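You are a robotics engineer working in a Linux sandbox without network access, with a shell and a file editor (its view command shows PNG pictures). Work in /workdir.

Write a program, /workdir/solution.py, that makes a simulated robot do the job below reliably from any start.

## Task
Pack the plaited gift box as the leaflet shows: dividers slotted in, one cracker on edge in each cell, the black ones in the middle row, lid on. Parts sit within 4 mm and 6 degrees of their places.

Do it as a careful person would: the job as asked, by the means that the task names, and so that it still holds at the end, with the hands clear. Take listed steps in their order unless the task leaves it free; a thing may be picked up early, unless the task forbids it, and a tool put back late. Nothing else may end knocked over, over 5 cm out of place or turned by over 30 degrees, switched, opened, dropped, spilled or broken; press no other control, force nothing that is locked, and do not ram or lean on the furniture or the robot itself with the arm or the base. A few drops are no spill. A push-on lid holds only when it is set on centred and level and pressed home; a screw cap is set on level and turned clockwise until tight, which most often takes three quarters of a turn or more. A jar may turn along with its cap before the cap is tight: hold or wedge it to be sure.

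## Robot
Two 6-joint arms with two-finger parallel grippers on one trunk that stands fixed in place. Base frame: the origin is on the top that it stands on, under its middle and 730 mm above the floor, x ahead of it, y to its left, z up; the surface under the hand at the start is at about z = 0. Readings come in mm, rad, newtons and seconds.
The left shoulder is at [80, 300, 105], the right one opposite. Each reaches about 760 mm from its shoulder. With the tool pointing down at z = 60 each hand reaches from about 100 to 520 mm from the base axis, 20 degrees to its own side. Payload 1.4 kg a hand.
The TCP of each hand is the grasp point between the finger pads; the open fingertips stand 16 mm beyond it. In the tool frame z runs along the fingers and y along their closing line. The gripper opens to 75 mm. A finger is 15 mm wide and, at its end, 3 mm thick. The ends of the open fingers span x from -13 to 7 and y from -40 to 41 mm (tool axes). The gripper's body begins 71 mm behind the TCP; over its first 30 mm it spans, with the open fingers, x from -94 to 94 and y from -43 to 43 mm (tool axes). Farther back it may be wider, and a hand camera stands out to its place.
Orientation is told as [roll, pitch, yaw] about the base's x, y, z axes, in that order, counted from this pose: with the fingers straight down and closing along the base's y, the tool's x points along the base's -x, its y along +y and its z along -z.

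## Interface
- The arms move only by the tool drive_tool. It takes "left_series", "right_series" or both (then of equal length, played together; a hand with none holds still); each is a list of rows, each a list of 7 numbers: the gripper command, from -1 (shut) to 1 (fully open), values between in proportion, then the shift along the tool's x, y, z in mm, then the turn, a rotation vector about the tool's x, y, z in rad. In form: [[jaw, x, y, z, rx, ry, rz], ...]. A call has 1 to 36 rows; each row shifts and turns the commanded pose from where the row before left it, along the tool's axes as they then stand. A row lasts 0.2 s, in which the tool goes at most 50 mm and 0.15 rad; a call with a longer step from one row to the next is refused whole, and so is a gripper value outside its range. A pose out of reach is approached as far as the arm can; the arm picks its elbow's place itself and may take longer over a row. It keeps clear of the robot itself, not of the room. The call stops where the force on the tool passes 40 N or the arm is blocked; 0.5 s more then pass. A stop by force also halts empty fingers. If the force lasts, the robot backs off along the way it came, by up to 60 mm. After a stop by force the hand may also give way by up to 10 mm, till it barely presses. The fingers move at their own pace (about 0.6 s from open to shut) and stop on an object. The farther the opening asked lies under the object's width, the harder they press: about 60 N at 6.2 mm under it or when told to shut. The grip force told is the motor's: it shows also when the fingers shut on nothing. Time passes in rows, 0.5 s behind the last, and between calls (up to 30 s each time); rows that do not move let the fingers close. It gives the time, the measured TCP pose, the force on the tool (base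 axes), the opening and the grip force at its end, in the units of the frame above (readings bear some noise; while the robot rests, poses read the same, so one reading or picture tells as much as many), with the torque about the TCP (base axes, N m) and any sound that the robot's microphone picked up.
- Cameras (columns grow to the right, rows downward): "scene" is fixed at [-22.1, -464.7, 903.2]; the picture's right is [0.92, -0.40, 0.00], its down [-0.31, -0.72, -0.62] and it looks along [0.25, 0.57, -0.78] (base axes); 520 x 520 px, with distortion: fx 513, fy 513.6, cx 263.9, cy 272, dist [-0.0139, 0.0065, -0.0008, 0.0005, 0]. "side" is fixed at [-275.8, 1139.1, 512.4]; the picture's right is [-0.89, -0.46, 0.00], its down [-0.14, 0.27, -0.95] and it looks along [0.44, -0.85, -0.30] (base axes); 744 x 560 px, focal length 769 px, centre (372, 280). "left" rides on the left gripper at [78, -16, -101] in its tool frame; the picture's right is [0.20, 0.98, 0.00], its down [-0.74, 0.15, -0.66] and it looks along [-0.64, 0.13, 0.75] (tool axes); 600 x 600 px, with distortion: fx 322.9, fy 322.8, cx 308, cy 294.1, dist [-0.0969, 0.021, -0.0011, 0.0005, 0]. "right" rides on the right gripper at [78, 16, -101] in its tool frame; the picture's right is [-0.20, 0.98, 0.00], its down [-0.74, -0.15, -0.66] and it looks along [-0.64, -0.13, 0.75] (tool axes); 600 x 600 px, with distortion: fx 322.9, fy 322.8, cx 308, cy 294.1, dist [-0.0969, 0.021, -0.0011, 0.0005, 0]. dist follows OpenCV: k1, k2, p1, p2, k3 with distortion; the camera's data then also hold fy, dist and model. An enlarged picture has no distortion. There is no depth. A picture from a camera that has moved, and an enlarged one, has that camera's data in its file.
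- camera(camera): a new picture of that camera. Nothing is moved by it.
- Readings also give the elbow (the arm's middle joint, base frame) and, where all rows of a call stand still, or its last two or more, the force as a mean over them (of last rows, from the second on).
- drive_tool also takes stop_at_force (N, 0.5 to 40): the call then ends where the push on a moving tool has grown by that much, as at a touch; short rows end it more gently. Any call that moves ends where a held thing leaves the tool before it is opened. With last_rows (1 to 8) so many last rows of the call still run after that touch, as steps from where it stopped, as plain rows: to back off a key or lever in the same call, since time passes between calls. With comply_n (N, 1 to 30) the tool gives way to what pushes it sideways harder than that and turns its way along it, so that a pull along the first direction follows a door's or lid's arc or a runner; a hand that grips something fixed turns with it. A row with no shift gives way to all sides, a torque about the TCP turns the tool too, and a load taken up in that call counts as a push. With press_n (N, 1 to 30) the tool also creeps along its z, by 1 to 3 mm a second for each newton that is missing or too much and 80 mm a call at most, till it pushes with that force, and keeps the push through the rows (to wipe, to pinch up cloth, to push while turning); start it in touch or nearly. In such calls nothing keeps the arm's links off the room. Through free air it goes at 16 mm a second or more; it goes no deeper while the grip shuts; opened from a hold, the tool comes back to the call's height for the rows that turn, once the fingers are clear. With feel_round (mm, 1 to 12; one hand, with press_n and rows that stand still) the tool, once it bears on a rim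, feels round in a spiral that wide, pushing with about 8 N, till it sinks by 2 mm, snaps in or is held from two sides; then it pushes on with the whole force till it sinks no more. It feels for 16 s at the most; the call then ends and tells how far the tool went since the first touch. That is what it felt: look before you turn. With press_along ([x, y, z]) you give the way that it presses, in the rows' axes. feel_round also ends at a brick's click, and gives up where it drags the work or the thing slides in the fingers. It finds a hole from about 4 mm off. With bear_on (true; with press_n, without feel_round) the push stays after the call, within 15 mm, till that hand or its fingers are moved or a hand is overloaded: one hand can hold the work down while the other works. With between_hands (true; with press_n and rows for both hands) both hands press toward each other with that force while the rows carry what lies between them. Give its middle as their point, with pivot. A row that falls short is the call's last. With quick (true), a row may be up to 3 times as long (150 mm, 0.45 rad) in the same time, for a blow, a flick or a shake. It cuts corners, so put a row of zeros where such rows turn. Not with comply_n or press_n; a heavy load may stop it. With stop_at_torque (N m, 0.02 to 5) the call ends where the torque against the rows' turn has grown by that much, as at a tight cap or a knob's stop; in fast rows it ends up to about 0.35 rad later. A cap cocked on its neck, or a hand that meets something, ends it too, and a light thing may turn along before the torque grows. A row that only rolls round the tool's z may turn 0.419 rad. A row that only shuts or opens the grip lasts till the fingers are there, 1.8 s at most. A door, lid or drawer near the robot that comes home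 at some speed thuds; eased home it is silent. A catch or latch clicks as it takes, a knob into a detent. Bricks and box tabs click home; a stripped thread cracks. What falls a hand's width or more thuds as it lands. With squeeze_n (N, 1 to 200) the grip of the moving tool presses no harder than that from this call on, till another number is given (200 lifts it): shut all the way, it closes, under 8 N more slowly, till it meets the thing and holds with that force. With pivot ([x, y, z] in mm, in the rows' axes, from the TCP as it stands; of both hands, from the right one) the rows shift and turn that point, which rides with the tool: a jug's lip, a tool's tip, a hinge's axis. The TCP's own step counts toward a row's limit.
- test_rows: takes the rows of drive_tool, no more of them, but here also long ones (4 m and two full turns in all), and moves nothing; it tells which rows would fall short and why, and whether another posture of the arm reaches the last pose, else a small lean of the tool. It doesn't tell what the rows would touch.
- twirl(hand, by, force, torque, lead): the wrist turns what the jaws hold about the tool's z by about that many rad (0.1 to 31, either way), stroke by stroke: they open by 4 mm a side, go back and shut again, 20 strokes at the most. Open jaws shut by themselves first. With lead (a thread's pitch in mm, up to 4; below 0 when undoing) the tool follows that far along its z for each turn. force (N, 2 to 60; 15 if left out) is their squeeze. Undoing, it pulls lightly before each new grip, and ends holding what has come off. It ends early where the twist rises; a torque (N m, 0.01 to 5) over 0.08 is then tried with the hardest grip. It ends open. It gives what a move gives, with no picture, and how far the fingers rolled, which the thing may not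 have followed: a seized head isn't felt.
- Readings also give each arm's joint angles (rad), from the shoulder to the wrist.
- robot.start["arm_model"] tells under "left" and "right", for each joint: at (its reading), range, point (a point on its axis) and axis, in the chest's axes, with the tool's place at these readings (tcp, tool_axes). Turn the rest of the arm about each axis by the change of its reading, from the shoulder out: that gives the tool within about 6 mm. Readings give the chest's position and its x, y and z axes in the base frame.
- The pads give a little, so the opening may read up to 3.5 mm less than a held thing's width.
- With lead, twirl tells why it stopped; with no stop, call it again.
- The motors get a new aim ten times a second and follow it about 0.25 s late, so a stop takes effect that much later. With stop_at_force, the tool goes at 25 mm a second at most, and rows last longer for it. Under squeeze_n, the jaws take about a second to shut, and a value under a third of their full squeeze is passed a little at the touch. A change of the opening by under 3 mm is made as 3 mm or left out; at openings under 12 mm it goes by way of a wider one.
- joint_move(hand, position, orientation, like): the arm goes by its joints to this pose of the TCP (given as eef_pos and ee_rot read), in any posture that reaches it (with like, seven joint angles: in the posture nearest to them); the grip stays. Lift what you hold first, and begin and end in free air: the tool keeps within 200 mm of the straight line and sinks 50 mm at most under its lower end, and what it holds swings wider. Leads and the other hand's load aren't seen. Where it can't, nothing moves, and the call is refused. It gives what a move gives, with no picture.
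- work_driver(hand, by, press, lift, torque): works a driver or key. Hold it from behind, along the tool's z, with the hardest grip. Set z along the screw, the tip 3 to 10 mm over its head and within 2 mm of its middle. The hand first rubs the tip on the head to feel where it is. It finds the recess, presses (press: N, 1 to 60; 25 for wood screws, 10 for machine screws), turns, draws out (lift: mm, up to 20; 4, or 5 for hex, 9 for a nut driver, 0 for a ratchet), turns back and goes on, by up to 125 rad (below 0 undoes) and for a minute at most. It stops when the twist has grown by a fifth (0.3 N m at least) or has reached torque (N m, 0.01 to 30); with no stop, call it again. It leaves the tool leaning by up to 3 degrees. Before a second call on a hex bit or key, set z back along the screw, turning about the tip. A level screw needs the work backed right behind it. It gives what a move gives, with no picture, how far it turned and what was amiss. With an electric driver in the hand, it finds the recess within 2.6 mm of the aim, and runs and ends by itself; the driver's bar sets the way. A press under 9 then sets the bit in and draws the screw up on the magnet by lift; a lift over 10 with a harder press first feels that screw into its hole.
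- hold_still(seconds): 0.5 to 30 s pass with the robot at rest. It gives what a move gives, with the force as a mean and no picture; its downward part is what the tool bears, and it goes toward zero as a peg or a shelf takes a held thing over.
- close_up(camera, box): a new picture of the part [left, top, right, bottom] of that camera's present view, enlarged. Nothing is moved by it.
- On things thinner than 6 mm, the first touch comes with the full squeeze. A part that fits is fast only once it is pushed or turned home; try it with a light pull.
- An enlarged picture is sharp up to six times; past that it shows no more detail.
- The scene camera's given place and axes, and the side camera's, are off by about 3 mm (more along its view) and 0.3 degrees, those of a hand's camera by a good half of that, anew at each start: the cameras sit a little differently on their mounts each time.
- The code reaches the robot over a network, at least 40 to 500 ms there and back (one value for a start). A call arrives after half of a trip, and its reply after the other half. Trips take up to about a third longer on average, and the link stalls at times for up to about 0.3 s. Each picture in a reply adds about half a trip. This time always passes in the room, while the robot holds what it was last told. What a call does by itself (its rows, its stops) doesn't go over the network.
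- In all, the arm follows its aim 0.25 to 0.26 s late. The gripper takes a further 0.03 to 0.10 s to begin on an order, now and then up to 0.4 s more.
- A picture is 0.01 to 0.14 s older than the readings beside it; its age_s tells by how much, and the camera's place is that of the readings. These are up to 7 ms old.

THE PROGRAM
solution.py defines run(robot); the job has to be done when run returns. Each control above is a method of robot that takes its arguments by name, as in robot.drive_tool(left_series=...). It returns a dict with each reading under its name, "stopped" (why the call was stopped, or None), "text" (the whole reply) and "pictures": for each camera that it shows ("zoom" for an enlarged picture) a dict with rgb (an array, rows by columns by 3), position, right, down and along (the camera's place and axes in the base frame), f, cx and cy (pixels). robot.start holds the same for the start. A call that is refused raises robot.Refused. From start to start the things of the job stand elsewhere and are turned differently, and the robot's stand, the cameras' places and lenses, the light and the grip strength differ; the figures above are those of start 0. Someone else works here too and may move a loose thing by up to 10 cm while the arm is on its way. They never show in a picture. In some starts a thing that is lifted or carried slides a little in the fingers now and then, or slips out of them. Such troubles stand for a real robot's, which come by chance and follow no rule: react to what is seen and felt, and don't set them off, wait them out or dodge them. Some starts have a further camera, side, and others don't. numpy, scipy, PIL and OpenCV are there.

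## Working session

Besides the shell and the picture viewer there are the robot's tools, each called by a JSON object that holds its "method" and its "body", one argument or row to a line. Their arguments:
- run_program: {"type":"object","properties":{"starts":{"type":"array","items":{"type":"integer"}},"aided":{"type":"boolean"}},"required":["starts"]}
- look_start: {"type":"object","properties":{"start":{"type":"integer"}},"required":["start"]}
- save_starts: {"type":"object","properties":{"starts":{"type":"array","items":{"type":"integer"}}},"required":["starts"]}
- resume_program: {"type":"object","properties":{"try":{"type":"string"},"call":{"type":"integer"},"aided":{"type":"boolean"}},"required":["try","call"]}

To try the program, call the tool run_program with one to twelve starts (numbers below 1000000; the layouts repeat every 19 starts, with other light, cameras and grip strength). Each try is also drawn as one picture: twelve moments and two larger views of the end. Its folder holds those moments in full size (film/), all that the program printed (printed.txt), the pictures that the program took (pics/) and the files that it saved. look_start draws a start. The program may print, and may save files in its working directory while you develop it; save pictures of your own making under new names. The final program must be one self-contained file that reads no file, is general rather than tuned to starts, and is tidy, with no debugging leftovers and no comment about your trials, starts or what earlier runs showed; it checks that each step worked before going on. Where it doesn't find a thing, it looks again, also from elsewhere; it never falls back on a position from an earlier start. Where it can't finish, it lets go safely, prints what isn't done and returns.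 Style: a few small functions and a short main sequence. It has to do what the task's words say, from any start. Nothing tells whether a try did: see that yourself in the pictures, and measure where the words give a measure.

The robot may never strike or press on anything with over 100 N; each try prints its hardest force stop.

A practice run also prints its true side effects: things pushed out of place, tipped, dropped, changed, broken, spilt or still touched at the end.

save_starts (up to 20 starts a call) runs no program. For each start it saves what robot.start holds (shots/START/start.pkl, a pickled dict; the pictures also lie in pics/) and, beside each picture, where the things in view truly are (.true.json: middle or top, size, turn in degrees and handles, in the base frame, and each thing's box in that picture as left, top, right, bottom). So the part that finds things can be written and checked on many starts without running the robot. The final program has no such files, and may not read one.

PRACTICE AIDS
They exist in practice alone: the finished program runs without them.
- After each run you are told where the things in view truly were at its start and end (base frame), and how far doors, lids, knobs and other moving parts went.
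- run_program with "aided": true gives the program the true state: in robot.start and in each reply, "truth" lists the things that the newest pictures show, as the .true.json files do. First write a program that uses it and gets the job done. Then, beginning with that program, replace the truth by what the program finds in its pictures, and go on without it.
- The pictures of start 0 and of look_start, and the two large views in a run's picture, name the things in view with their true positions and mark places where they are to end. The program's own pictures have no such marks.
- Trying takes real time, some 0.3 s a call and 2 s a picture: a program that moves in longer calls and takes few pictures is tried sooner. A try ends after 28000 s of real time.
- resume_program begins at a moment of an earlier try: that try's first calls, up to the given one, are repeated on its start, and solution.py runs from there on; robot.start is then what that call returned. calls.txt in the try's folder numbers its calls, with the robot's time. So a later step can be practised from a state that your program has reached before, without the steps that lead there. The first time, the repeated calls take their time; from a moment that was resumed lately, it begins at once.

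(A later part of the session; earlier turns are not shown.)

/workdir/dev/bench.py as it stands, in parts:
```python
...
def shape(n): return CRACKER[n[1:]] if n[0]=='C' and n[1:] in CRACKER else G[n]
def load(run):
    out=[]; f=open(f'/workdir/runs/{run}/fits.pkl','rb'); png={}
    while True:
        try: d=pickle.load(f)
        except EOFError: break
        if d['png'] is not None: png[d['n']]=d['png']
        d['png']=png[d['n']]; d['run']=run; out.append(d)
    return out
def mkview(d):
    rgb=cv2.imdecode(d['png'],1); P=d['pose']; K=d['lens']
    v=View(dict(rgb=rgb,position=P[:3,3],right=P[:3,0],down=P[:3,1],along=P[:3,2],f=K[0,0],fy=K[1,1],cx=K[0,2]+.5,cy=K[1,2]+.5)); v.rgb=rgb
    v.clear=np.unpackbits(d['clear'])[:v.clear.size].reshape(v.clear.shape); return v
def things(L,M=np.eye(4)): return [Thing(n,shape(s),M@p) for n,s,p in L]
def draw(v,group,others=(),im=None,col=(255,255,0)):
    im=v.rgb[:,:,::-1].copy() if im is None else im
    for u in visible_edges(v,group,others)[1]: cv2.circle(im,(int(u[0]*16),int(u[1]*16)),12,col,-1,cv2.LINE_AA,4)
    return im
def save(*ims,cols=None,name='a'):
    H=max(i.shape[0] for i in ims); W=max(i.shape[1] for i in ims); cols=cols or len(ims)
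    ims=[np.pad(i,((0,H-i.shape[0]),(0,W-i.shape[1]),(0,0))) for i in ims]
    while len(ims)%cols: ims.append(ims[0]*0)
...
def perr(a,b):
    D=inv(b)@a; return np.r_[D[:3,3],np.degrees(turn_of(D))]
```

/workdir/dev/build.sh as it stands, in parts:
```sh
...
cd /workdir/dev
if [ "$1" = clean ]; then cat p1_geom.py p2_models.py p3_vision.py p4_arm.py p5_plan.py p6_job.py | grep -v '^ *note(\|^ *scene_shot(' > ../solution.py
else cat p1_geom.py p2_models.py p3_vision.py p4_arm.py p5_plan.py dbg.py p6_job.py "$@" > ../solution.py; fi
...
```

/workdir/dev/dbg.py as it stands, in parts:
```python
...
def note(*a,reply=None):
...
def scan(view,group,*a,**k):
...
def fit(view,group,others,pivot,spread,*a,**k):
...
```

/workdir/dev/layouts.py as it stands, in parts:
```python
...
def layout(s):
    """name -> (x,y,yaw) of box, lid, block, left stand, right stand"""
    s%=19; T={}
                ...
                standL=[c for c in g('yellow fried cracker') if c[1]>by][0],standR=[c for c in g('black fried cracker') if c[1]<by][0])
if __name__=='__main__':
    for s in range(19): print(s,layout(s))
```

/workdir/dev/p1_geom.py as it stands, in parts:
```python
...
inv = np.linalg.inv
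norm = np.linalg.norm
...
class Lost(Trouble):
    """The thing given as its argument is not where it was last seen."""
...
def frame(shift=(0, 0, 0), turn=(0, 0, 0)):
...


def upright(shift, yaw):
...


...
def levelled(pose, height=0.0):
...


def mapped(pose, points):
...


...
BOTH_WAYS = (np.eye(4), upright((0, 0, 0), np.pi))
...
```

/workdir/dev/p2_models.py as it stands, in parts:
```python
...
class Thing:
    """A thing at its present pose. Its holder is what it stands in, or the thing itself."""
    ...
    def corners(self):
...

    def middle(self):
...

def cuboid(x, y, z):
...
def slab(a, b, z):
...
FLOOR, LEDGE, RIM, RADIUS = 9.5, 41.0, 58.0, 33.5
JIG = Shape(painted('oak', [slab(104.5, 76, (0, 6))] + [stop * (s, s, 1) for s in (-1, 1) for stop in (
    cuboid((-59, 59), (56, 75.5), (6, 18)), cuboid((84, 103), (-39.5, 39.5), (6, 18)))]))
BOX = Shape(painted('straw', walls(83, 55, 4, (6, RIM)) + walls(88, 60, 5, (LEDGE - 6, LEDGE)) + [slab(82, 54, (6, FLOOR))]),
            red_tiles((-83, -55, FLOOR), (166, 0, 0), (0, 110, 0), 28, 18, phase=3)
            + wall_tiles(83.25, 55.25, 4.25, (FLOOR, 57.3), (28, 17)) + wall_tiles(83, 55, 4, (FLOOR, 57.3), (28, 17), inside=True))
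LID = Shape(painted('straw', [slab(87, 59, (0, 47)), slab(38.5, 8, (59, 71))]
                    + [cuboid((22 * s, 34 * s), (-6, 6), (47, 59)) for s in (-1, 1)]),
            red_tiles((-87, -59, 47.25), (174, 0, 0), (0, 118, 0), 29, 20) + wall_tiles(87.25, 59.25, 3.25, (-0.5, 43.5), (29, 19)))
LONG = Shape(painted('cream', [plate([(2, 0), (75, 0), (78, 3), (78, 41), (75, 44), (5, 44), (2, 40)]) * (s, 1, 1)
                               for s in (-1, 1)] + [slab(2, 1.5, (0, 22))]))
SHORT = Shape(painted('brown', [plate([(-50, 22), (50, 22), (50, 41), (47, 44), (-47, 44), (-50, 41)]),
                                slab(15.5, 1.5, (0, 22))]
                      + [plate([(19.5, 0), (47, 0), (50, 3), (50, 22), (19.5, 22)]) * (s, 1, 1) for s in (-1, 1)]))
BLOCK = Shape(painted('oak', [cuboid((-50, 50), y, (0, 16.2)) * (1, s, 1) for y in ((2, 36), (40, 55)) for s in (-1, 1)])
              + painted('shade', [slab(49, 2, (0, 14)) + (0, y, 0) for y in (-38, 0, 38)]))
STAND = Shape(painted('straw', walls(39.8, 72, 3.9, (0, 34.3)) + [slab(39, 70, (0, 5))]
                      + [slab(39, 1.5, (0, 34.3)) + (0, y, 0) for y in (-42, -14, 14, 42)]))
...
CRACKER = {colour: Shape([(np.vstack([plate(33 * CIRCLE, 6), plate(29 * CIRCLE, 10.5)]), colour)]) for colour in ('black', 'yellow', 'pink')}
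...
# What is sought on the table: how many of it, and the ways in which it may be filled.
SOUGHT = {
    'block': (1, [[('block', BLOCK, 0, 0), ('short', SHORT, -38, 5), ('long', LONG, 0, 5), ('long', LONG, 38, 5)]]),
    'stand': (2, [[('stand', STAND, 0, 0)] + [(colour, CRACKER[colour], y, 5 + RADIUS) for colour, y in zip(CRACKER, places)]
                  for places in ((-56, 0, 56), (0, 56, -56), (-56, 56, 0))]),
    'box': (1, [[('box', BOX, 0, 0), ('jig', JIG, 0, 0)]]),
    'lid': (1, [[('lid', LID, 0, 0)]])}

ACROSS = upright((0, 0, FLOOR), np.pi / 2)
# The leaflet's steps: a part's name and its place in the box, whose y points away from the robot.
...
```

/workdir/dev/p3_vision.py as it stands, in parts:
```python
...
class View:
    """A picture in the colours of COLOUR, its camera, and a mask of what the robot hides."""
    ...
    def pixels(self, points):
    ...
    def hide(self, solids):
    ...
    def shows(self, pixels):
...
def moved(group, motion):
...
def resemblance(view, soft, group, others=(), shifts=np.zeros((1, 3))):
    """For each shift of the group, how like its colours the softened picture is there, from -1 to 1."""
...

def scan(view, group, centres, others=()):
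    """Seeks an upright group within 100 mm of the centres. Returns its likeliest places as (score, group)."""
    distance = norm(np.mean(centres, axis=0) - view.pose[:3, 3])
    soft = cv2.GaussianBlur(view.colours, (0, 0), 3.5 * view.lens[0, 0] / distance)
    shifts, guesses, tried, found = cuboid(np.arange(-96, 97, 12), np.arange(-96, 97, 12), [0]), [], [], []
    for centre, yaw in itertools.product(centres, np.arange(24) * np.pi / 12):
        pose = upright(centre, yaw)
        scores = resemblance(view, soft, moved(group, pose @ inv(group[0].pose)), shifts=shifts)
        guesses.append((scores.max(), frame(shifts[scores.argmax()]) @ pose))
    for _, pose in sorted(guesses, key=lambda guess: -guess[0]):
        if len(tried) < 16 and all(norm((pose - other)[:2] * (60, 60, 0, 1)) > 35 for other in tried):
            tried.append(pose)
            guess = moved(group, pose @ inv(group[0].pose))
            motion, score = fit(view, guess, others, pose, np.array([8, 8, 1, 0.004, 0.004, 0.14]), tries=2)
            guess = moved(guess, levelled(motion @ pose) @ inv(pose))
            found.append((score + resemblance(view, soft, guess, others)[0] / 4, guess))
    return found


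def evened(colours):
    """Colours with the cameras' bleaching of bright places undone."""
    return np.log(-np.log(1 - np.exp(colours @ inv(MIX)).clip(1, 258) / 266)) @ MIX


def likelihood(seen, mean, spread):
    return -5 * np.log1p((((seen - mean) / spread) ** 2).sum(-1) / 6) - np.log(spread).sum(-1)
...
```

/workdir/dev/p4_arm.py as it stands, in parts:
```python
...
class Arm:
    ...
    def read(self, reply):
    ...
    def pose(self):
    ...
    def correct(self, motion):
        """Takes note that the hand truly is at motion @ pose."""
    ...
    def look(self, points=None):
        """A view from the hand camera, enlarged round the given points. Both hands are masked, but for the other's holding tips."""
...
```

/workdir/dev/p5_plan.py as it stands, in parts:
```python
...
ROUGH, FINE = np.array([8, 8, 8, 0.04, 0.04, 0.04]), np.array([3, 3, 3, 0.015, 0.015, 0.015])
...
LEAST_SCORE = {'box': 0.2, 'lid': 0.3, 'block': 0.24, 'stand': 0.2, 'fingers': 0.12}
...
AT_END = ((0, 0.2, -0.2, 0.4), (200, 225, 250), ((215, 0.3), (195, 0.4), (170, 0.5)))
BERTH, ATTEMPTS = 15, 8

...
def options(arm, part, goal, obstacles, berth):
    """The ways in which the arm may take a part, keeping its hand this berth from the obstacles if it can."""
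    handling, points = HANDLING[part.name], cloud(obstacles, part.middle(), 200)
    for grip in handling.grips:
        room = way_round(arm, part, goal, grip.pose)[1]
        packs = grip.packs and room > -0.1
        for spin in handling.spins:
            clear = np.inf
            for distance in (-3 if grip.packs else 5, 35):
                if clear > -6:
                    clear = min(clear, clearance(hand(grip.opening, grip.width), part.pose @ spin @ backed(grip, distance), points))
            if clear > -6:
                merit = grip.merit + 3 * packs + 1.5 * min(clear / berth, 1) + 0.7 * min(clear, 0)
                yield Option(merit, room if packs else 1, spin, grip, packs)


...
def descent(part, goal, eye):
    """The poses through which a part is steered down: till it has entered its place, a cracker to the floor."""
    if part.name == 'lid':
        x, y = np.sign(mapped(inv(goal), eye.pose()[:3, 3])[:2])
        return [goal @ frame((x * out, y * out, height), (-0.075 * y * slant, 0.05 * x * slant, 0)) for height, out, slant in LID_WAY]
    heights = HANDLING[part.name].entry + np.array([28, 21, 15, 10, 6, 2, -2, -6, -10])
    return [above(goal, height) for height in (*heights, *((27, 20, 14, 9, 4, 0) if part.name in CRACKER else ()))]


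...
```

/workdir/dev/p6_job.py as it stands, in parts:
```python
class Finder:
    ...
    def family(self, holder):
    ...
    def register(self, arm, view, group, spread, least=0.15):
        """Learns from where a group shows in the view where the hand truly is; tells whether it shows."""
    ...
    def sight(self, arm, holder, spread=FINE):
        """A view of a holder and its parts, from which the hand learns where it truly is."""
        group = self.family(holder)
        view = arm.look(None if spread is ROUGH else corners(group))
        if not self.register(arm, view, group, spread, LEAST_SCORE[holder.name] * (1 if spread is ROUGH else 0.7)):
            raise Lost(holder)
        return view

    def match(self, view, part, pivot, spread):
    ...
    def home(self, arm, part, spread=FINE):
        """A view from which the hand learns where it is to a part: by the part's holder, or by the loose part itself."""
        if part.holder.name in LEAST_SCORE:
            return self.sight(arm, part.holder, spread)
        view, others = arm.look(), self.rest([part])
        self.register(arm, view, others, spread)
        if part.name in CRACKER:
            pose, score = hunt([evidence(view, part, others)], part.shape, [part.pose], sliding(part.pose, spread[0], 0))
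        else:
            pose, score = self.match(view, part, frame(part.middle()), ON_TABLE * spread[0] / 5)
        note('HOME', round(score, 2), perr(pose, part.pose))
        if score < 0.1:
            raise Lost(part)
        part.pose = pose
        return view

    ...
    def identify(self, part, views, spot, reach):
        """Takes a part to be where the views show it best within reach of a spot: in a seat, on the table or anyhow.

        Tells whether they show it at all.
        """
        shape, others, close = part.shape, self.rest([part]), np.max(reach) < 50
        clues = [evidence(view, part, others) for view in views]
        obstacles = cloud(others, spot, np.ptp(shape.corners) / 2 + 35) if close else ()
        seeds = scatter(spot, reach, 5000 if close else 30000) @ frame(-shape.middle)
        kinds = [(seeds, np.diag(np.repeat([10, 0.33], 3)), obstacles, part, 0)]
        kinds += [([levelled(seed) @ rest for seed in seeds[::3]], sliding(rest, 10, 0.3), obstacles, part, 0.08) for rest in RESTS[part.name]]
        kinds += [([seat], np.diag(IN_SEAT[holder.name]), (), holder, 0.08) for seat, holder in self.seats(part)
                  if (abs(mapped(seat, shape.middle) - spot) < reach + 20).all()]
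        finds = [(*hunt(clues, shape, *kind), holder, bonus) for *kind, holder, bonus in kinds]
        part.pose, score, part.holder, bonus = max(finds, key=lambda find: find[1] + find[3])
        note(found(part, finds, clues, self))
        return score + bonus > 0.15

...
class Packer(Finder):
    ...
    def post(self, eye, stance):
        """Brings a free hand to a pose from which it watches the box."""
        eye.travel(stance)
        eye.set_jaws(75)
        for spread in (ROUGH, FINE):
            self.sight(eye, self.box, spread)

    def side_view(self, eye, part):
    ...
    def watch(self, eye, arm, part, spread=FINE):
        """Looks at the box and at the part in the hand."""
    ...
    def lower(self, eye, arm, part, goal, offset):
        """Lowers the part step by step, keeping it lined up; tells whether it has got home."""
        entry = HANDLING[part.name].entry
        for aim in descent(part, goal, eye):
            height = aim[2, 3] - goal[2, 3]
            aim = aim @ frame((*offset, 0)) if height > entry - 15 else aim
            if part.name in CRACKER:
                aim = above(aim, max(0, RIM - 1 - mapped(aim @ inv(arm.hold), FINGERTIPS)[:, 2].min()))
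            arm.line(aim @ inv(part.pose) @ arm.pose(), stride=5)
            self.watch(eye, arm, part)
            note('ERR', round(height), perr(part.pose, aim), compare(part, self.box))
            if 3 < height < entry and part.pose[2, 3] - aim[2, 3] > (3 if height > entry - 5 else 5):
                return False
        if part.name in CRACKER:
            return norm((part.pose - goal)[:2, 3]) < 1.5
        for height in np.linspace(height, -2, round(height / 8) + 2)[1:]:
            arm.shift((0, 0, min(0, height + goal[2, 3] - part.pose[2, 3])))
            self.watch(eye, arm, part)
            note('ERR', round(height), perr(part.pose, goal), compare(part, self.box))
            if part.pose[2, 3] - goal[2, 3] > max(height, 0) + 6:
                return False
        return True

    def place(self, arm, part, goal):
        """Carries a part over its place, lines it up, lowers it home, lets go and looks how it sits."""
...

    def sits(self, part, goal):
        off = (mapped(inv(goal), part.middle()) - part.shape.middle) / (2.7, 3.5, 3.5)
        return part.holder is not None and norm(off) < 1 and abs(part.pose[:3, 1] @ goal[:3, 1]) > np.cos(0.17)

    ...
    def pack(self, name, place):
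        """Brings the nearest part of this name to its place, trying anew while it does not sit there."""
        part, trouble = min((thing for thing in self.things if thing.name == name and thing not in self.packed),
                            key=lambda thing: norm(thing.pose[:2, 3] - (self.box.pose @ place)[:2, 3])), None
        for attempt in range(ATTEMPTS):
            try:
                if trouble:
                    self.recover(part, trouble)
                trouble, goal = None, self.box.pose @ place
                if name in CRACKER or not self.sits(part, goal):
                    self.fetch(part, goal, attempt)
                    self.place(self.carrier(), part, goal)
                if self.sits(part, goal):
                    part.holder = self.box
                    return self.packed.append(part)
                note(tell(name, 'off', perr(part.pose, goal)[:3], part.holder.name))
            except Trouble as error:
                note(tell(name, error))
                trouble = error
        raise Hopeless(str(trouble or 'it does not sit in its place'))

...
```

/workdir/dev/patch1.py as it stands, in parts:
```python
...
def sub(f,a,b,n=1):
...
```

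```bash
cd /workdir/dev; cat > sv2.py <<'E'
from bench import *
from layouts import layout
import glob,json
from multiprocessing import Pool
def scenes():
    S={}
    for d in sorted(glob.glob('/workdir/runs/0[3-9]*_start*')):
        s=int(d.split('start')[1]); z=sorted(glob.glob(d+'/pics/*_zoom.json'))[:4]
        if len(z)==4 and os.path.exists(d+'/pics/000_scene.json'):
            P=[json.load(open(f)) for f in z]; sc=json.load(open(d+'/pics/000_scene.json'))
            if all(norm(np.subtract(p['position'],sc['position']))<1 for p in P) and P[0]['cx']>P[1]['cx']+300: S[s]=z
    return S
def scene(z):
    P=[dict(json.load(open(f)),rgb=cv2.imread(f[:-4]+'png')[:,:,::-1]) for f in z]
    p=dict(P[0],rgb=np.vstack([np.hstack([P[0]['rgb'],P[1]['rgb']]),np.hstack([P[2]['rgb'],P[3]['rgb']])])); v=View(p); v.rgb=p['rgb']; return v
def job(a):
    s,z=a; view=scene(z); L=layout(s); out=[]; T=[]
    centres=[c for c in cuboid((210, 410), range(-700, 701, 200), [0]) if view.shows(view.pixels(c + slab(60, 60, [0]))).any()]
    for name in ORDER:
        view.hide([corners([t for t in T if t.holder is h]) for h in T if h.holder is h])
        groups=[[Thing(*part[:2], frame((0, *part[2:]))) for part in parts] for parts in SOUGHT[name][1]]; n=0; rest=0
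        for score,group in sorted((p for g in groups for p in scan(view,g,centres)),key=lambda p:-p[0]):
            if all(norm((group[0].pose-t.pose)[:2,3])>70 for t in T):
                if score>.32 and n<SOUGHT[name][0]:
                    for t in group: t.holder=group[0]
                    T+=group; n+=1; e=min(norm(group[0].pose[:2,3]-v[:2]) for k,v in L.items() if k.startswith(name)) ; out.append('%s %.2f%s'%(name,score,' ERR%d'%e if e>(45 if name=='block' else 62 if name=='stand' else 14) else ''))
                else: rest=max(rest,score)
        out.append('(%.2f)'%rest+(' MISSING' if n<SOUGHT[name][0] else ''))
    print(s,view.pose[:3,3].round(),*out,flush=True)
ORDER=os.environ.get('ORDER','block stand box lid').split()
if __name__=='__main__':
    S=scenes(); print(len(S)); W=[int(a) for a in sys.argv[1:]] or S
    Pool(2).map(job,[(s,S[s]) for s in W],1)
E
export OMP_NUM_THREADS=1 OPENBLAS_NUM_THREADS=1; time ORDER="box lid stand block" PYTHONPATH=.:$PYTHONPATH python3 sv2.py 153 156 162 147
```

```text
60
156 [ 504. -612.  773.] box 0.45 (0.23) lid 0.60 (0.09) stand 0.52 stand 0.42 (0.16) block 0.43 (0.25)
153 [ 534. -600.  705.] box 0.50 (0.23) lid 0.64 (0.11) stand 0.52 stand 0.47 (0.16) block 0.67 (0.23)
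162 [-477.  820.  825.] box 0.59 (0.00) lid 0.52 (0.11) stand 0.53 (0.22) MISSING block 0.62 (0.26)
147 [  533. -1083.  1378.] box 0.63 (0.32) lid 0.72 (0.09) stand 0.59 stand 0.55 (0.16) block 0.61 (0.30)
real	0m58.507s
user	1m51.446s
sys	0m0.722s
```

```bash
cd /workdir/dev; export OMP_NUM_THREADS=1 OPENBLAS_NUM_THREADS=1; (ORDER="box lid stand block" PYTHONPATH=.:$PYTHONPATH timeout 1500 python3 sv2.py > /tmp/sv2.txt 2>&1 &) ; cat patch1.py; sleep 570; cat /tmp/sv2.txt | wc -l
```

```text
import re
def sub(f,a,b,n=1):
    s=open(f).read(); assert a in s,(f,a); open(f,'w').write(s.replace(a,b) if n==0 else s.replace(a,b,n))
42
```

```bash
cd /workdir/dev; sleep 240; grep -c . /tmp/sv2.txt; grep "MISS\|ERR" /tmp/sv2.txt; python3 - <<'E'
import re,numpy as np
L=[l for l in open('/tmp/sv2.txt') if 'box' in l]
for n in('box','lid','stand','block'): print(n,sorted(float(x) for l in L for x in re.findall(n+r' (0\.\d+)',l))[:6])
R=np.array([[float(x) for x in re.findall(r'\((0\.\d+)\)',l)] for l in L]); print(np.sort(R,0)[-4:])
E
cat > /tmp/t.py <<'E'
from bench import *
np.set_printoptions(precision=1)
h=open('/workdir/runs/060_start153/fits.pkl','rb'); D={}
while True:
    d=pickle.load(h)
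    if d['n'] in(34,176,177,183) and d['png'] is not None: D[d['n']]=d
    if d['n']>183: break
for n,d in D.items():
    v=mkview(d); G=things(d['group']); O=things(d['others'])
    for k in range(3):
        t=time.time(); M,s=fit(v,G,O,frame(v.pose[:3,3]),ROUGH,tries=5); v.pose=inv(M)@v.pose; print(n,k,round(s,2),perr(v.pose,d['pose']),round(time.time()-t,1))
E
PYTHONPATH=.:$PYTHONPATH python3 /tmp/t.py
```

```text
60
124 [624. 354. 910.] box 0.52 (0.34) lid 0.65 ERR59 (0.20) stand 0.53 stand 0.52 (0.17) block 0.70 (0.20)
148 [ -543. -1887.  1338.] box 0.45 ERR15 (0.21) lid 0.44 ERR16 (0.13) stand 0.52 stand 0.51 (0.19) block 0.74 (0.34)
151 [ 525. -583.  786.] box 0.58 (0.00) lid 0.33 ERR41 (0.13) stand 0.51 stand 0.47 (0.13) block 0.63 (0.26)
162 [-477.  820.  825.] box 0.59 (0.00) lid 0.52 (0.11) stand 0.53 (0.22) MISSING block 0.62 (0.26)
box [0.45, 0.45, 0.46, 0.47, 0.47, 0.49]
lid [0.33, 0.41, 0.43, 0.44, 0.46, 0.47]
stand [0.42, 0.42, 0.43, 0.45, 0.45, 0.46]
block [0.43, 0.43, 0.59, 0.61, 0.62, 0.62]
[[0.33 0.2  0.22 0.31]
 [0.34 0.21 0.22 0.31]
 [0.37 0.22 0.22 0.34]
 [0.39 0.27 0.22 0.37]]
34 0 0.3 [-13.1   0.7  10.3  -0.    1.1   1.2] 1.7
34 1 0.53 [-17.8  15.   28.5  -0.    1.1   1.3] 1.1
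34 2 0.55 [-18.   15.5  28.8   0.1   1.2   1.3] 1.1
176 0 0.41 [  5.4  -3.3 -14.2   3.    0.9  -0. ] 0.7
176 1 0.41 [  7.7  -3.  -16.8   2.9   0.4  -0.6] 0.5
176 2 0.43 [ 11.5  -5.9 -19.5   2.2  -0.4  -1.2] 0.5
177 0 0.4 [  9.6 -13.5 -12.6  -3.1  -1.9  -0.9] 1.2
177 1 0.39 [ 10.1 -14.2 -12.8  -3.3  -2.   -1. ] 1.0
177 2 0.4 [ 10.1 -14.2 -12.8  -3.3  -2.   -1. ] 0.6
183 0 0.42 [-13.3 -11.2  -7.7   0.3  -1.8  -1.1] 1.4
183 1 0.4 [-14.1 -10.8  -7.5   0.4  -1.7  -0.9] 1.3
183 2 0.41 [-14.2 -10.7  -7.4   0.4  -1.6  -0.9] 1.3
```

```bash
cd /workdir/dev; grep -h "scan 1 " ../runs/059_start151/log.txt | cut -c1-120; grep -m1 "^      T" ../runs/059_start151/log.txt | cut -c1-60; cat > /tmp/t.py <<'E'
from sv2 import *
h=open('/workdir/runs/060_start153/fits.pkl','rb'); D={}
while True:
    d=pickle.load(h)
    if d['n'] in(176,177) and d['png'] is not None: D[d['n']]=d
    if d['n']>183: break
ims=[]
for n,d in D.items():
    v=mkview(d); G=things(d['group']); O=things(d['others'])
    for k in range(2):
        M,s=fit(v,G,O,frame(v.pose[:3,3]),ROUGH,tries=5); v.pose=inv(M)@v.pose
    ims.append(draw(v,G,O))
v=scene(scenes()[151]); x,y,a=layout(151)['lid']; u=v.pixels(np.array([x,y,30.])).astype(int); print(u)
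im=draw(v,[Thing('lid',LID,upright((x,y,0),np.radians(a)))]); im=np.pad(im,((200,200),(200,200),(0,0))); ims.append(cv2.resize(im[u[1]:u[1]+400,u[0]:u[0]+400],(600,600)))
save(*ims)
E
PYTHONPATH=.:$PYTHONPATH python3 /tmp/t.py
```

```text
  scan 1 block [(0.63, 405.0, 150.0, -96), (0.29, 208.0, 261.0, 24), (0.26, 151.0, 12.0, 90)]
  scan 1 stand [(0.51, 235.0, 211.0, -66), (0.51, 235.0, 211.0, -66), (0.44, 235.0, 211.0, 114)]
  scan 1 stand [(0.49, 266.0, -209.0, -85), (0.49, 266.0, -209.0, -85), (0.32, 183.0, 190.0, -68)]
  scan 1 stand [(0.42, 266.0, -209.0, -85), (0.42, 266.0, -209.0, -85), (0.29, 183.0, 191.0, -69)]
  scan 1 box [(0.57, 239.0, -23.0, -90), (0.53, 239.0, -23.0, 90), (0.23, 239.0, -25.0, 106)]
  scan 1 lid [(0.58, 419.0, -225.0, -90), (0.34, 419.0, -189.0, 90), (0.31, 419.0, -177.0, -90)]
      T lid(420,-230,36)y-90 t0 long(405,144,27)y-96 t0 long
[614 989]
```

View /workdir/pics/a.png

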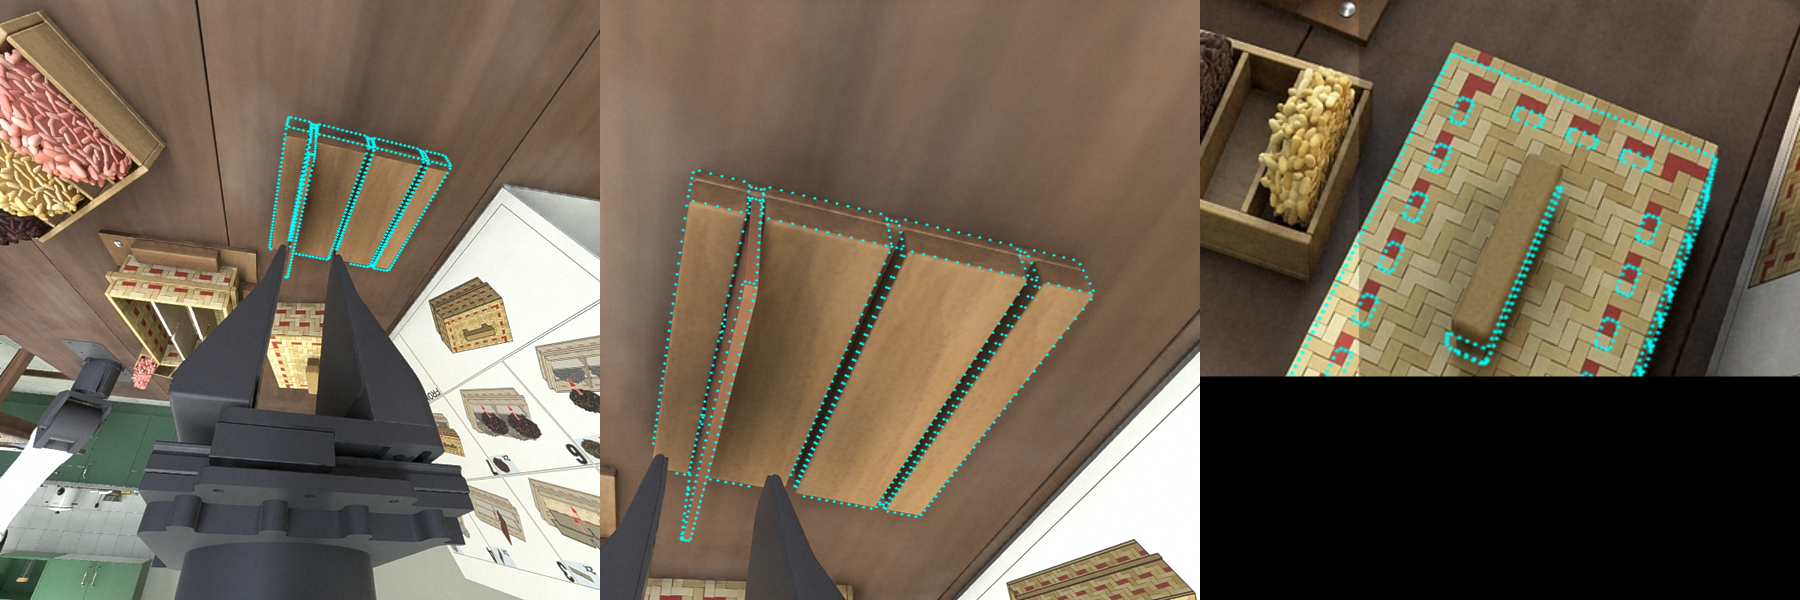

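```bash
cd /workdir/dev; mkdir -p old2; cp p[1-6]_*.py old2/; cat > /tmp/p.py <<'E'
from patch1 import sub
s=open('p2_models.py').read()
a=s.index("SOUGHT = {"); b=s.index("ACROSS =")
open('p2_models.py','w').write(s[:a]+'''SOUGHT = {
    'box': (1, [[('box', BOX, 0, 0), ('jig', JIG, 0, 0)]]),
    'lid': (1, [[('lid', LID, 0, 0)]]),
    'stand': (2, [[('stand', STAND, 0, 0)] + [(colour, CRACKER[colour], y, 5 + RADIUS) for colour, y in zip(CRACKER, places)]
                  for places in ((-56, 0, 56), (0, 56, -56), (-56, 56, 0))]),
    'block': (1, [[('block', BLOCK, 0, 0), ('short', SHORT, -38, 5), ('long', LONG, 0, 5), ('long', LONG, 38, 5)]])}

'''+s[b:])
s=open('p3_vision.py').read()
a=s.index("def scan("); b=s.index("def evened")
open('p3_vision.py','w').write(s[:a]+'''def scan(view, group, centres, others=()):
    """Seeks an upright group within 100 mm of the centres. Returns its likeliest places as (score, group)."""
    def placed(pose):
        return moved(group, pose @ inv(group[0].pose))

    def refined(pose, reach, tries):
        motion, score = fit(view, placed(pose), others, pose, np.array([reach, reach, 1, 0.004, 0.004, 0.14]), tries)
        guess = placed(levelled(motion @ pose))
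        return score + resemblance(view, soft, guess, others)[0] / 4, guess

    distance = norm(np.mean(centres, axis=0) - view.pose[:3, 3])
    soft = cv2.GaussianBlur(view.colours, (0, 0), 3.5 * view.lens[0, 0] / distance)
    shifts, guesses, poses = cuboid(np.arange(-96, 97, 12), np.arange(-96, 97, 12), [0]), [], []
    for centre, yaw in itertools.product(centres, np.arange(24) * np.pi / 12):
        scores = resemblance(view, soft, placed(upright(centre, yaw)), shifts=shifts)
        guesses.append((scores.max(), upright(centre + shifts[scores.argmax()], yaw)))
    for _, pose in sorted(guesses, key=lambda guess: -guess[0]):
        if all(norm((pose - other)[:2] * (60, 60, 0, 1)) > 35 for other in poses):
            poses.append(pose)
    found = [refined(pose, 8, 2) for pose in poses[:16]]
    best = max(found, key=lambda place: place[0])[1][0].pose
    return found + [refined(best @ way, 20, 5) for way in BOTH_WAYS]


'''+s[b:])
f='p6_job.py'
sub(f,'''        """A view of a holder and its parts, from which the hand learns where it truly is."""
        group = self.family(holder)
        view = arm.look(None if spread is ROUGH else corners(group))
        if not self.register(arm, view, group, spread, LEAST_SCORE[holder.name] * (1 if spread is ROUGH else 0.7)):
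            raise Lost(holder)
        return view
''','''        """An enlarged view of a holder and its parts, from which the hand learns where it truly is.

        If the hand may be far off, a whole view comes first, and what is too much for an arm's error is put down to the holder.
        """
        group, least = self.family(holder), LEAST_SCORE[holder.name]
        if spread is ROUGH:
            if not self.register(arm, arm.look(), group, spread, least):
                raise Lost(holder)
            if holder is not self.box:
                error = arm.error[:3, 3] * (1, 1, 0)
                motion = frame(error * (ARM_ERROR / max(norm(error), ARM_ERROR) - 1))
                arm.correct(motion)
                for thing in group:
                    thing.pose = motion @ thing.pose
        view = arm.look(corners(group))
        if not self.register(arm, view, group, spread, 0.7 * least):
            raise Lost(holder)
        return view
''')
sub(f,'''        for spread in (ROUGH, FINE):
            self.sight(eye, self.box, spread)
''','''        self.sight(eye, self.box, ROUGH)
''')
sub(f,'''            for spread in (ROUGH, FINE):
                self.watch(arm, arm, part, spread)
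''','''            self.watch(arm, arm, part, ROUGH)
''')
sub(f,'''        note(found(part, finds, clues, self))
''','''        if part.name in CRACKER:
            part.pose = part.pose @ frame(turn=(0, np.arctan2(part.pose[2, 0], part.pose[2, 2]), 0))
        note(found(part, finds, clues, self))
''')
sub(f,'''    def sits(self, part, goal):
        off = (mapped(inv(goal), part.middle()) - part.shape.middle) / (2.7, 3.5, 3.5)
        return part.holder is not None and norm(off) < 1 and''','''    def sits(self, part, goal, slack=1.0):
        off = (mapped(inv(goal), part.middle()) - part.shape.middle) / (2.9, 3.8, 3.5)
        return part.holder is not None and norm(off) < slack and''')
sub(f,'''                if self.sits(part, goal):
                    part.holder''','''                if self.sits(part, goal, 1.35 if name in CRACKER and not attempt else 1):
                    part.holder''')
f='p5_plan.py'
sub(f,'BERTH, ATTEMPTS = 15, 8','ARM_ERROR, BERTH, ATTEMPTS = 14, 15, 8')
sub(f,'''1.5 * min(clear / berth, 1) + 0.7 * min(clear, 0)
''','''1.5 * min(clear / berth, 1) + 0.7 * min(clear, 0) - (spin[2, 2] < 1) * part.pose[2, 2]
''')
sub(f,'''    """The ways in which the arm may take a part, keeping its hand this berth from the obstacles if it can."""''','''    """The ways in which the arm may take a part, keeping its hand this berth from the obstacles if it can.

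    A cracker that stands is best not spun, for it would roll in its cell.
    """''')
sub(f,'(27, 20, 14, 9, 4, 0)','(27, 20, 14, 8, 3, -1)')
sub('p6_job.py','return norm((part.pose - goal)[:2, 3]) < 1.5','return norm((part.pose - goal)[:2, 3]) < 1.3')
E
PYTHONPATH=. python3 /tmp/p.py; cat feas.py; export OMP_NUM_THREADS=1 OPENBLAS_NUM_THREADS=1; time ORDER="box lid stand block" PYTHONPATH=.:$PYTHONPATH python3 sv2.py 151 156 148 153
```

```text
from bench import *
import json,glob
from layouts import layout
class R: start=pickle.load(open('/workdir/shots/0/start.pkl','rb'))
arms=[Arm(R,s) for s in('left','right')]
def parts(s):
    T={}
    for f in glob.glob(f'/workdir/shots/{s}/pics/*.true.json'):
        for t in json.load(open(f))['things']: T[(t['name'],tuple(t['centre']))]=t
    out=[]
    for t in T.values():
        n=t['name'].split()[0] if 'plaited' not in t['name'] else t['name'].split()[-1]; x,y,_=t['centre']; yaw=np.radians(t['yaw'])
        if n in CRACKER: out.append(Thing(n,CRACKER[n],upright((x,y,38.5),yaw+np.pi/2)))
        if n in('long','short'): out.append(Thing(n,G[n.upper()],upright((x,y,5),yaw)))
        if n=='lid': out.append(Thing(n,LID,upright((x,y,0),yaw)))
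    b=layout(s)['box']; return Thing('box',BOX,upright((*b[:2],0),-np.pi/2)),out
if __name__=='__main__':
  for s in eval(sys.argv[1]):
    box,T=parts(s); o=[]; t0=time.time()
    for name,place in STEPS:
        g=box.pose@place; c=[t for t in T if t.name==name]
        if not c: o.append('   ?    '); continue
        part=min(c,key=lambda t:norm(t.pose[:2,3]-g[:2,3])); T.remove(part)
        try: arm,op=plan(arms,part,g,T+[box],4,0)
        except Trouble: o.append('  XXX   '); continue
        grip=op.grip.pose; room=min(op.room,*(arm.margin(part.pose@op.spin@backed(op.grip,d)) for d in(0,33)))
        o.append('%s%s%3d/%2d%s'%(name[0],arm.side[0].upper(),room*100,round(np.arcsin((inv(grip))[2,0])*100),('' if op.packs else '!')+('' if op.spin[0,0]>.99 else 's')+('' if op.grip.opening-op.grip.width>15 else 'n')))
    print('%2d'%s,*o,'%.0fs'%(time.time()-t0))
60
156 [ 504. -612.  773.] box 0.45 (0.23) lid 0.60 (0.09) stand 0.52 stand 0.42 (0.16) block 0.48 (0.25)
151 [ 525. -583.  786.] box 0.58 (0.00) lid 0.58 (0.13) stand 0.51 stand 0.47 (0.13) block 0.63 (0.26)
148 [ -543. -1887.  1338.] box 0.45 ERR15 (0.21) lid 0.44 ERR16 (0.13) stand 0.52 stand 0.51 (0.19) block 0.74 (0.34)
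153 [ 534. -600.  705.] box 0.50 (0.23) lid 0.64 (0.11) stand 0.52 stand 0.47 (0.16) block 0.67 (0.23)
real	1m17.032s
user	2m28.787s
sys	0m1.143s
```

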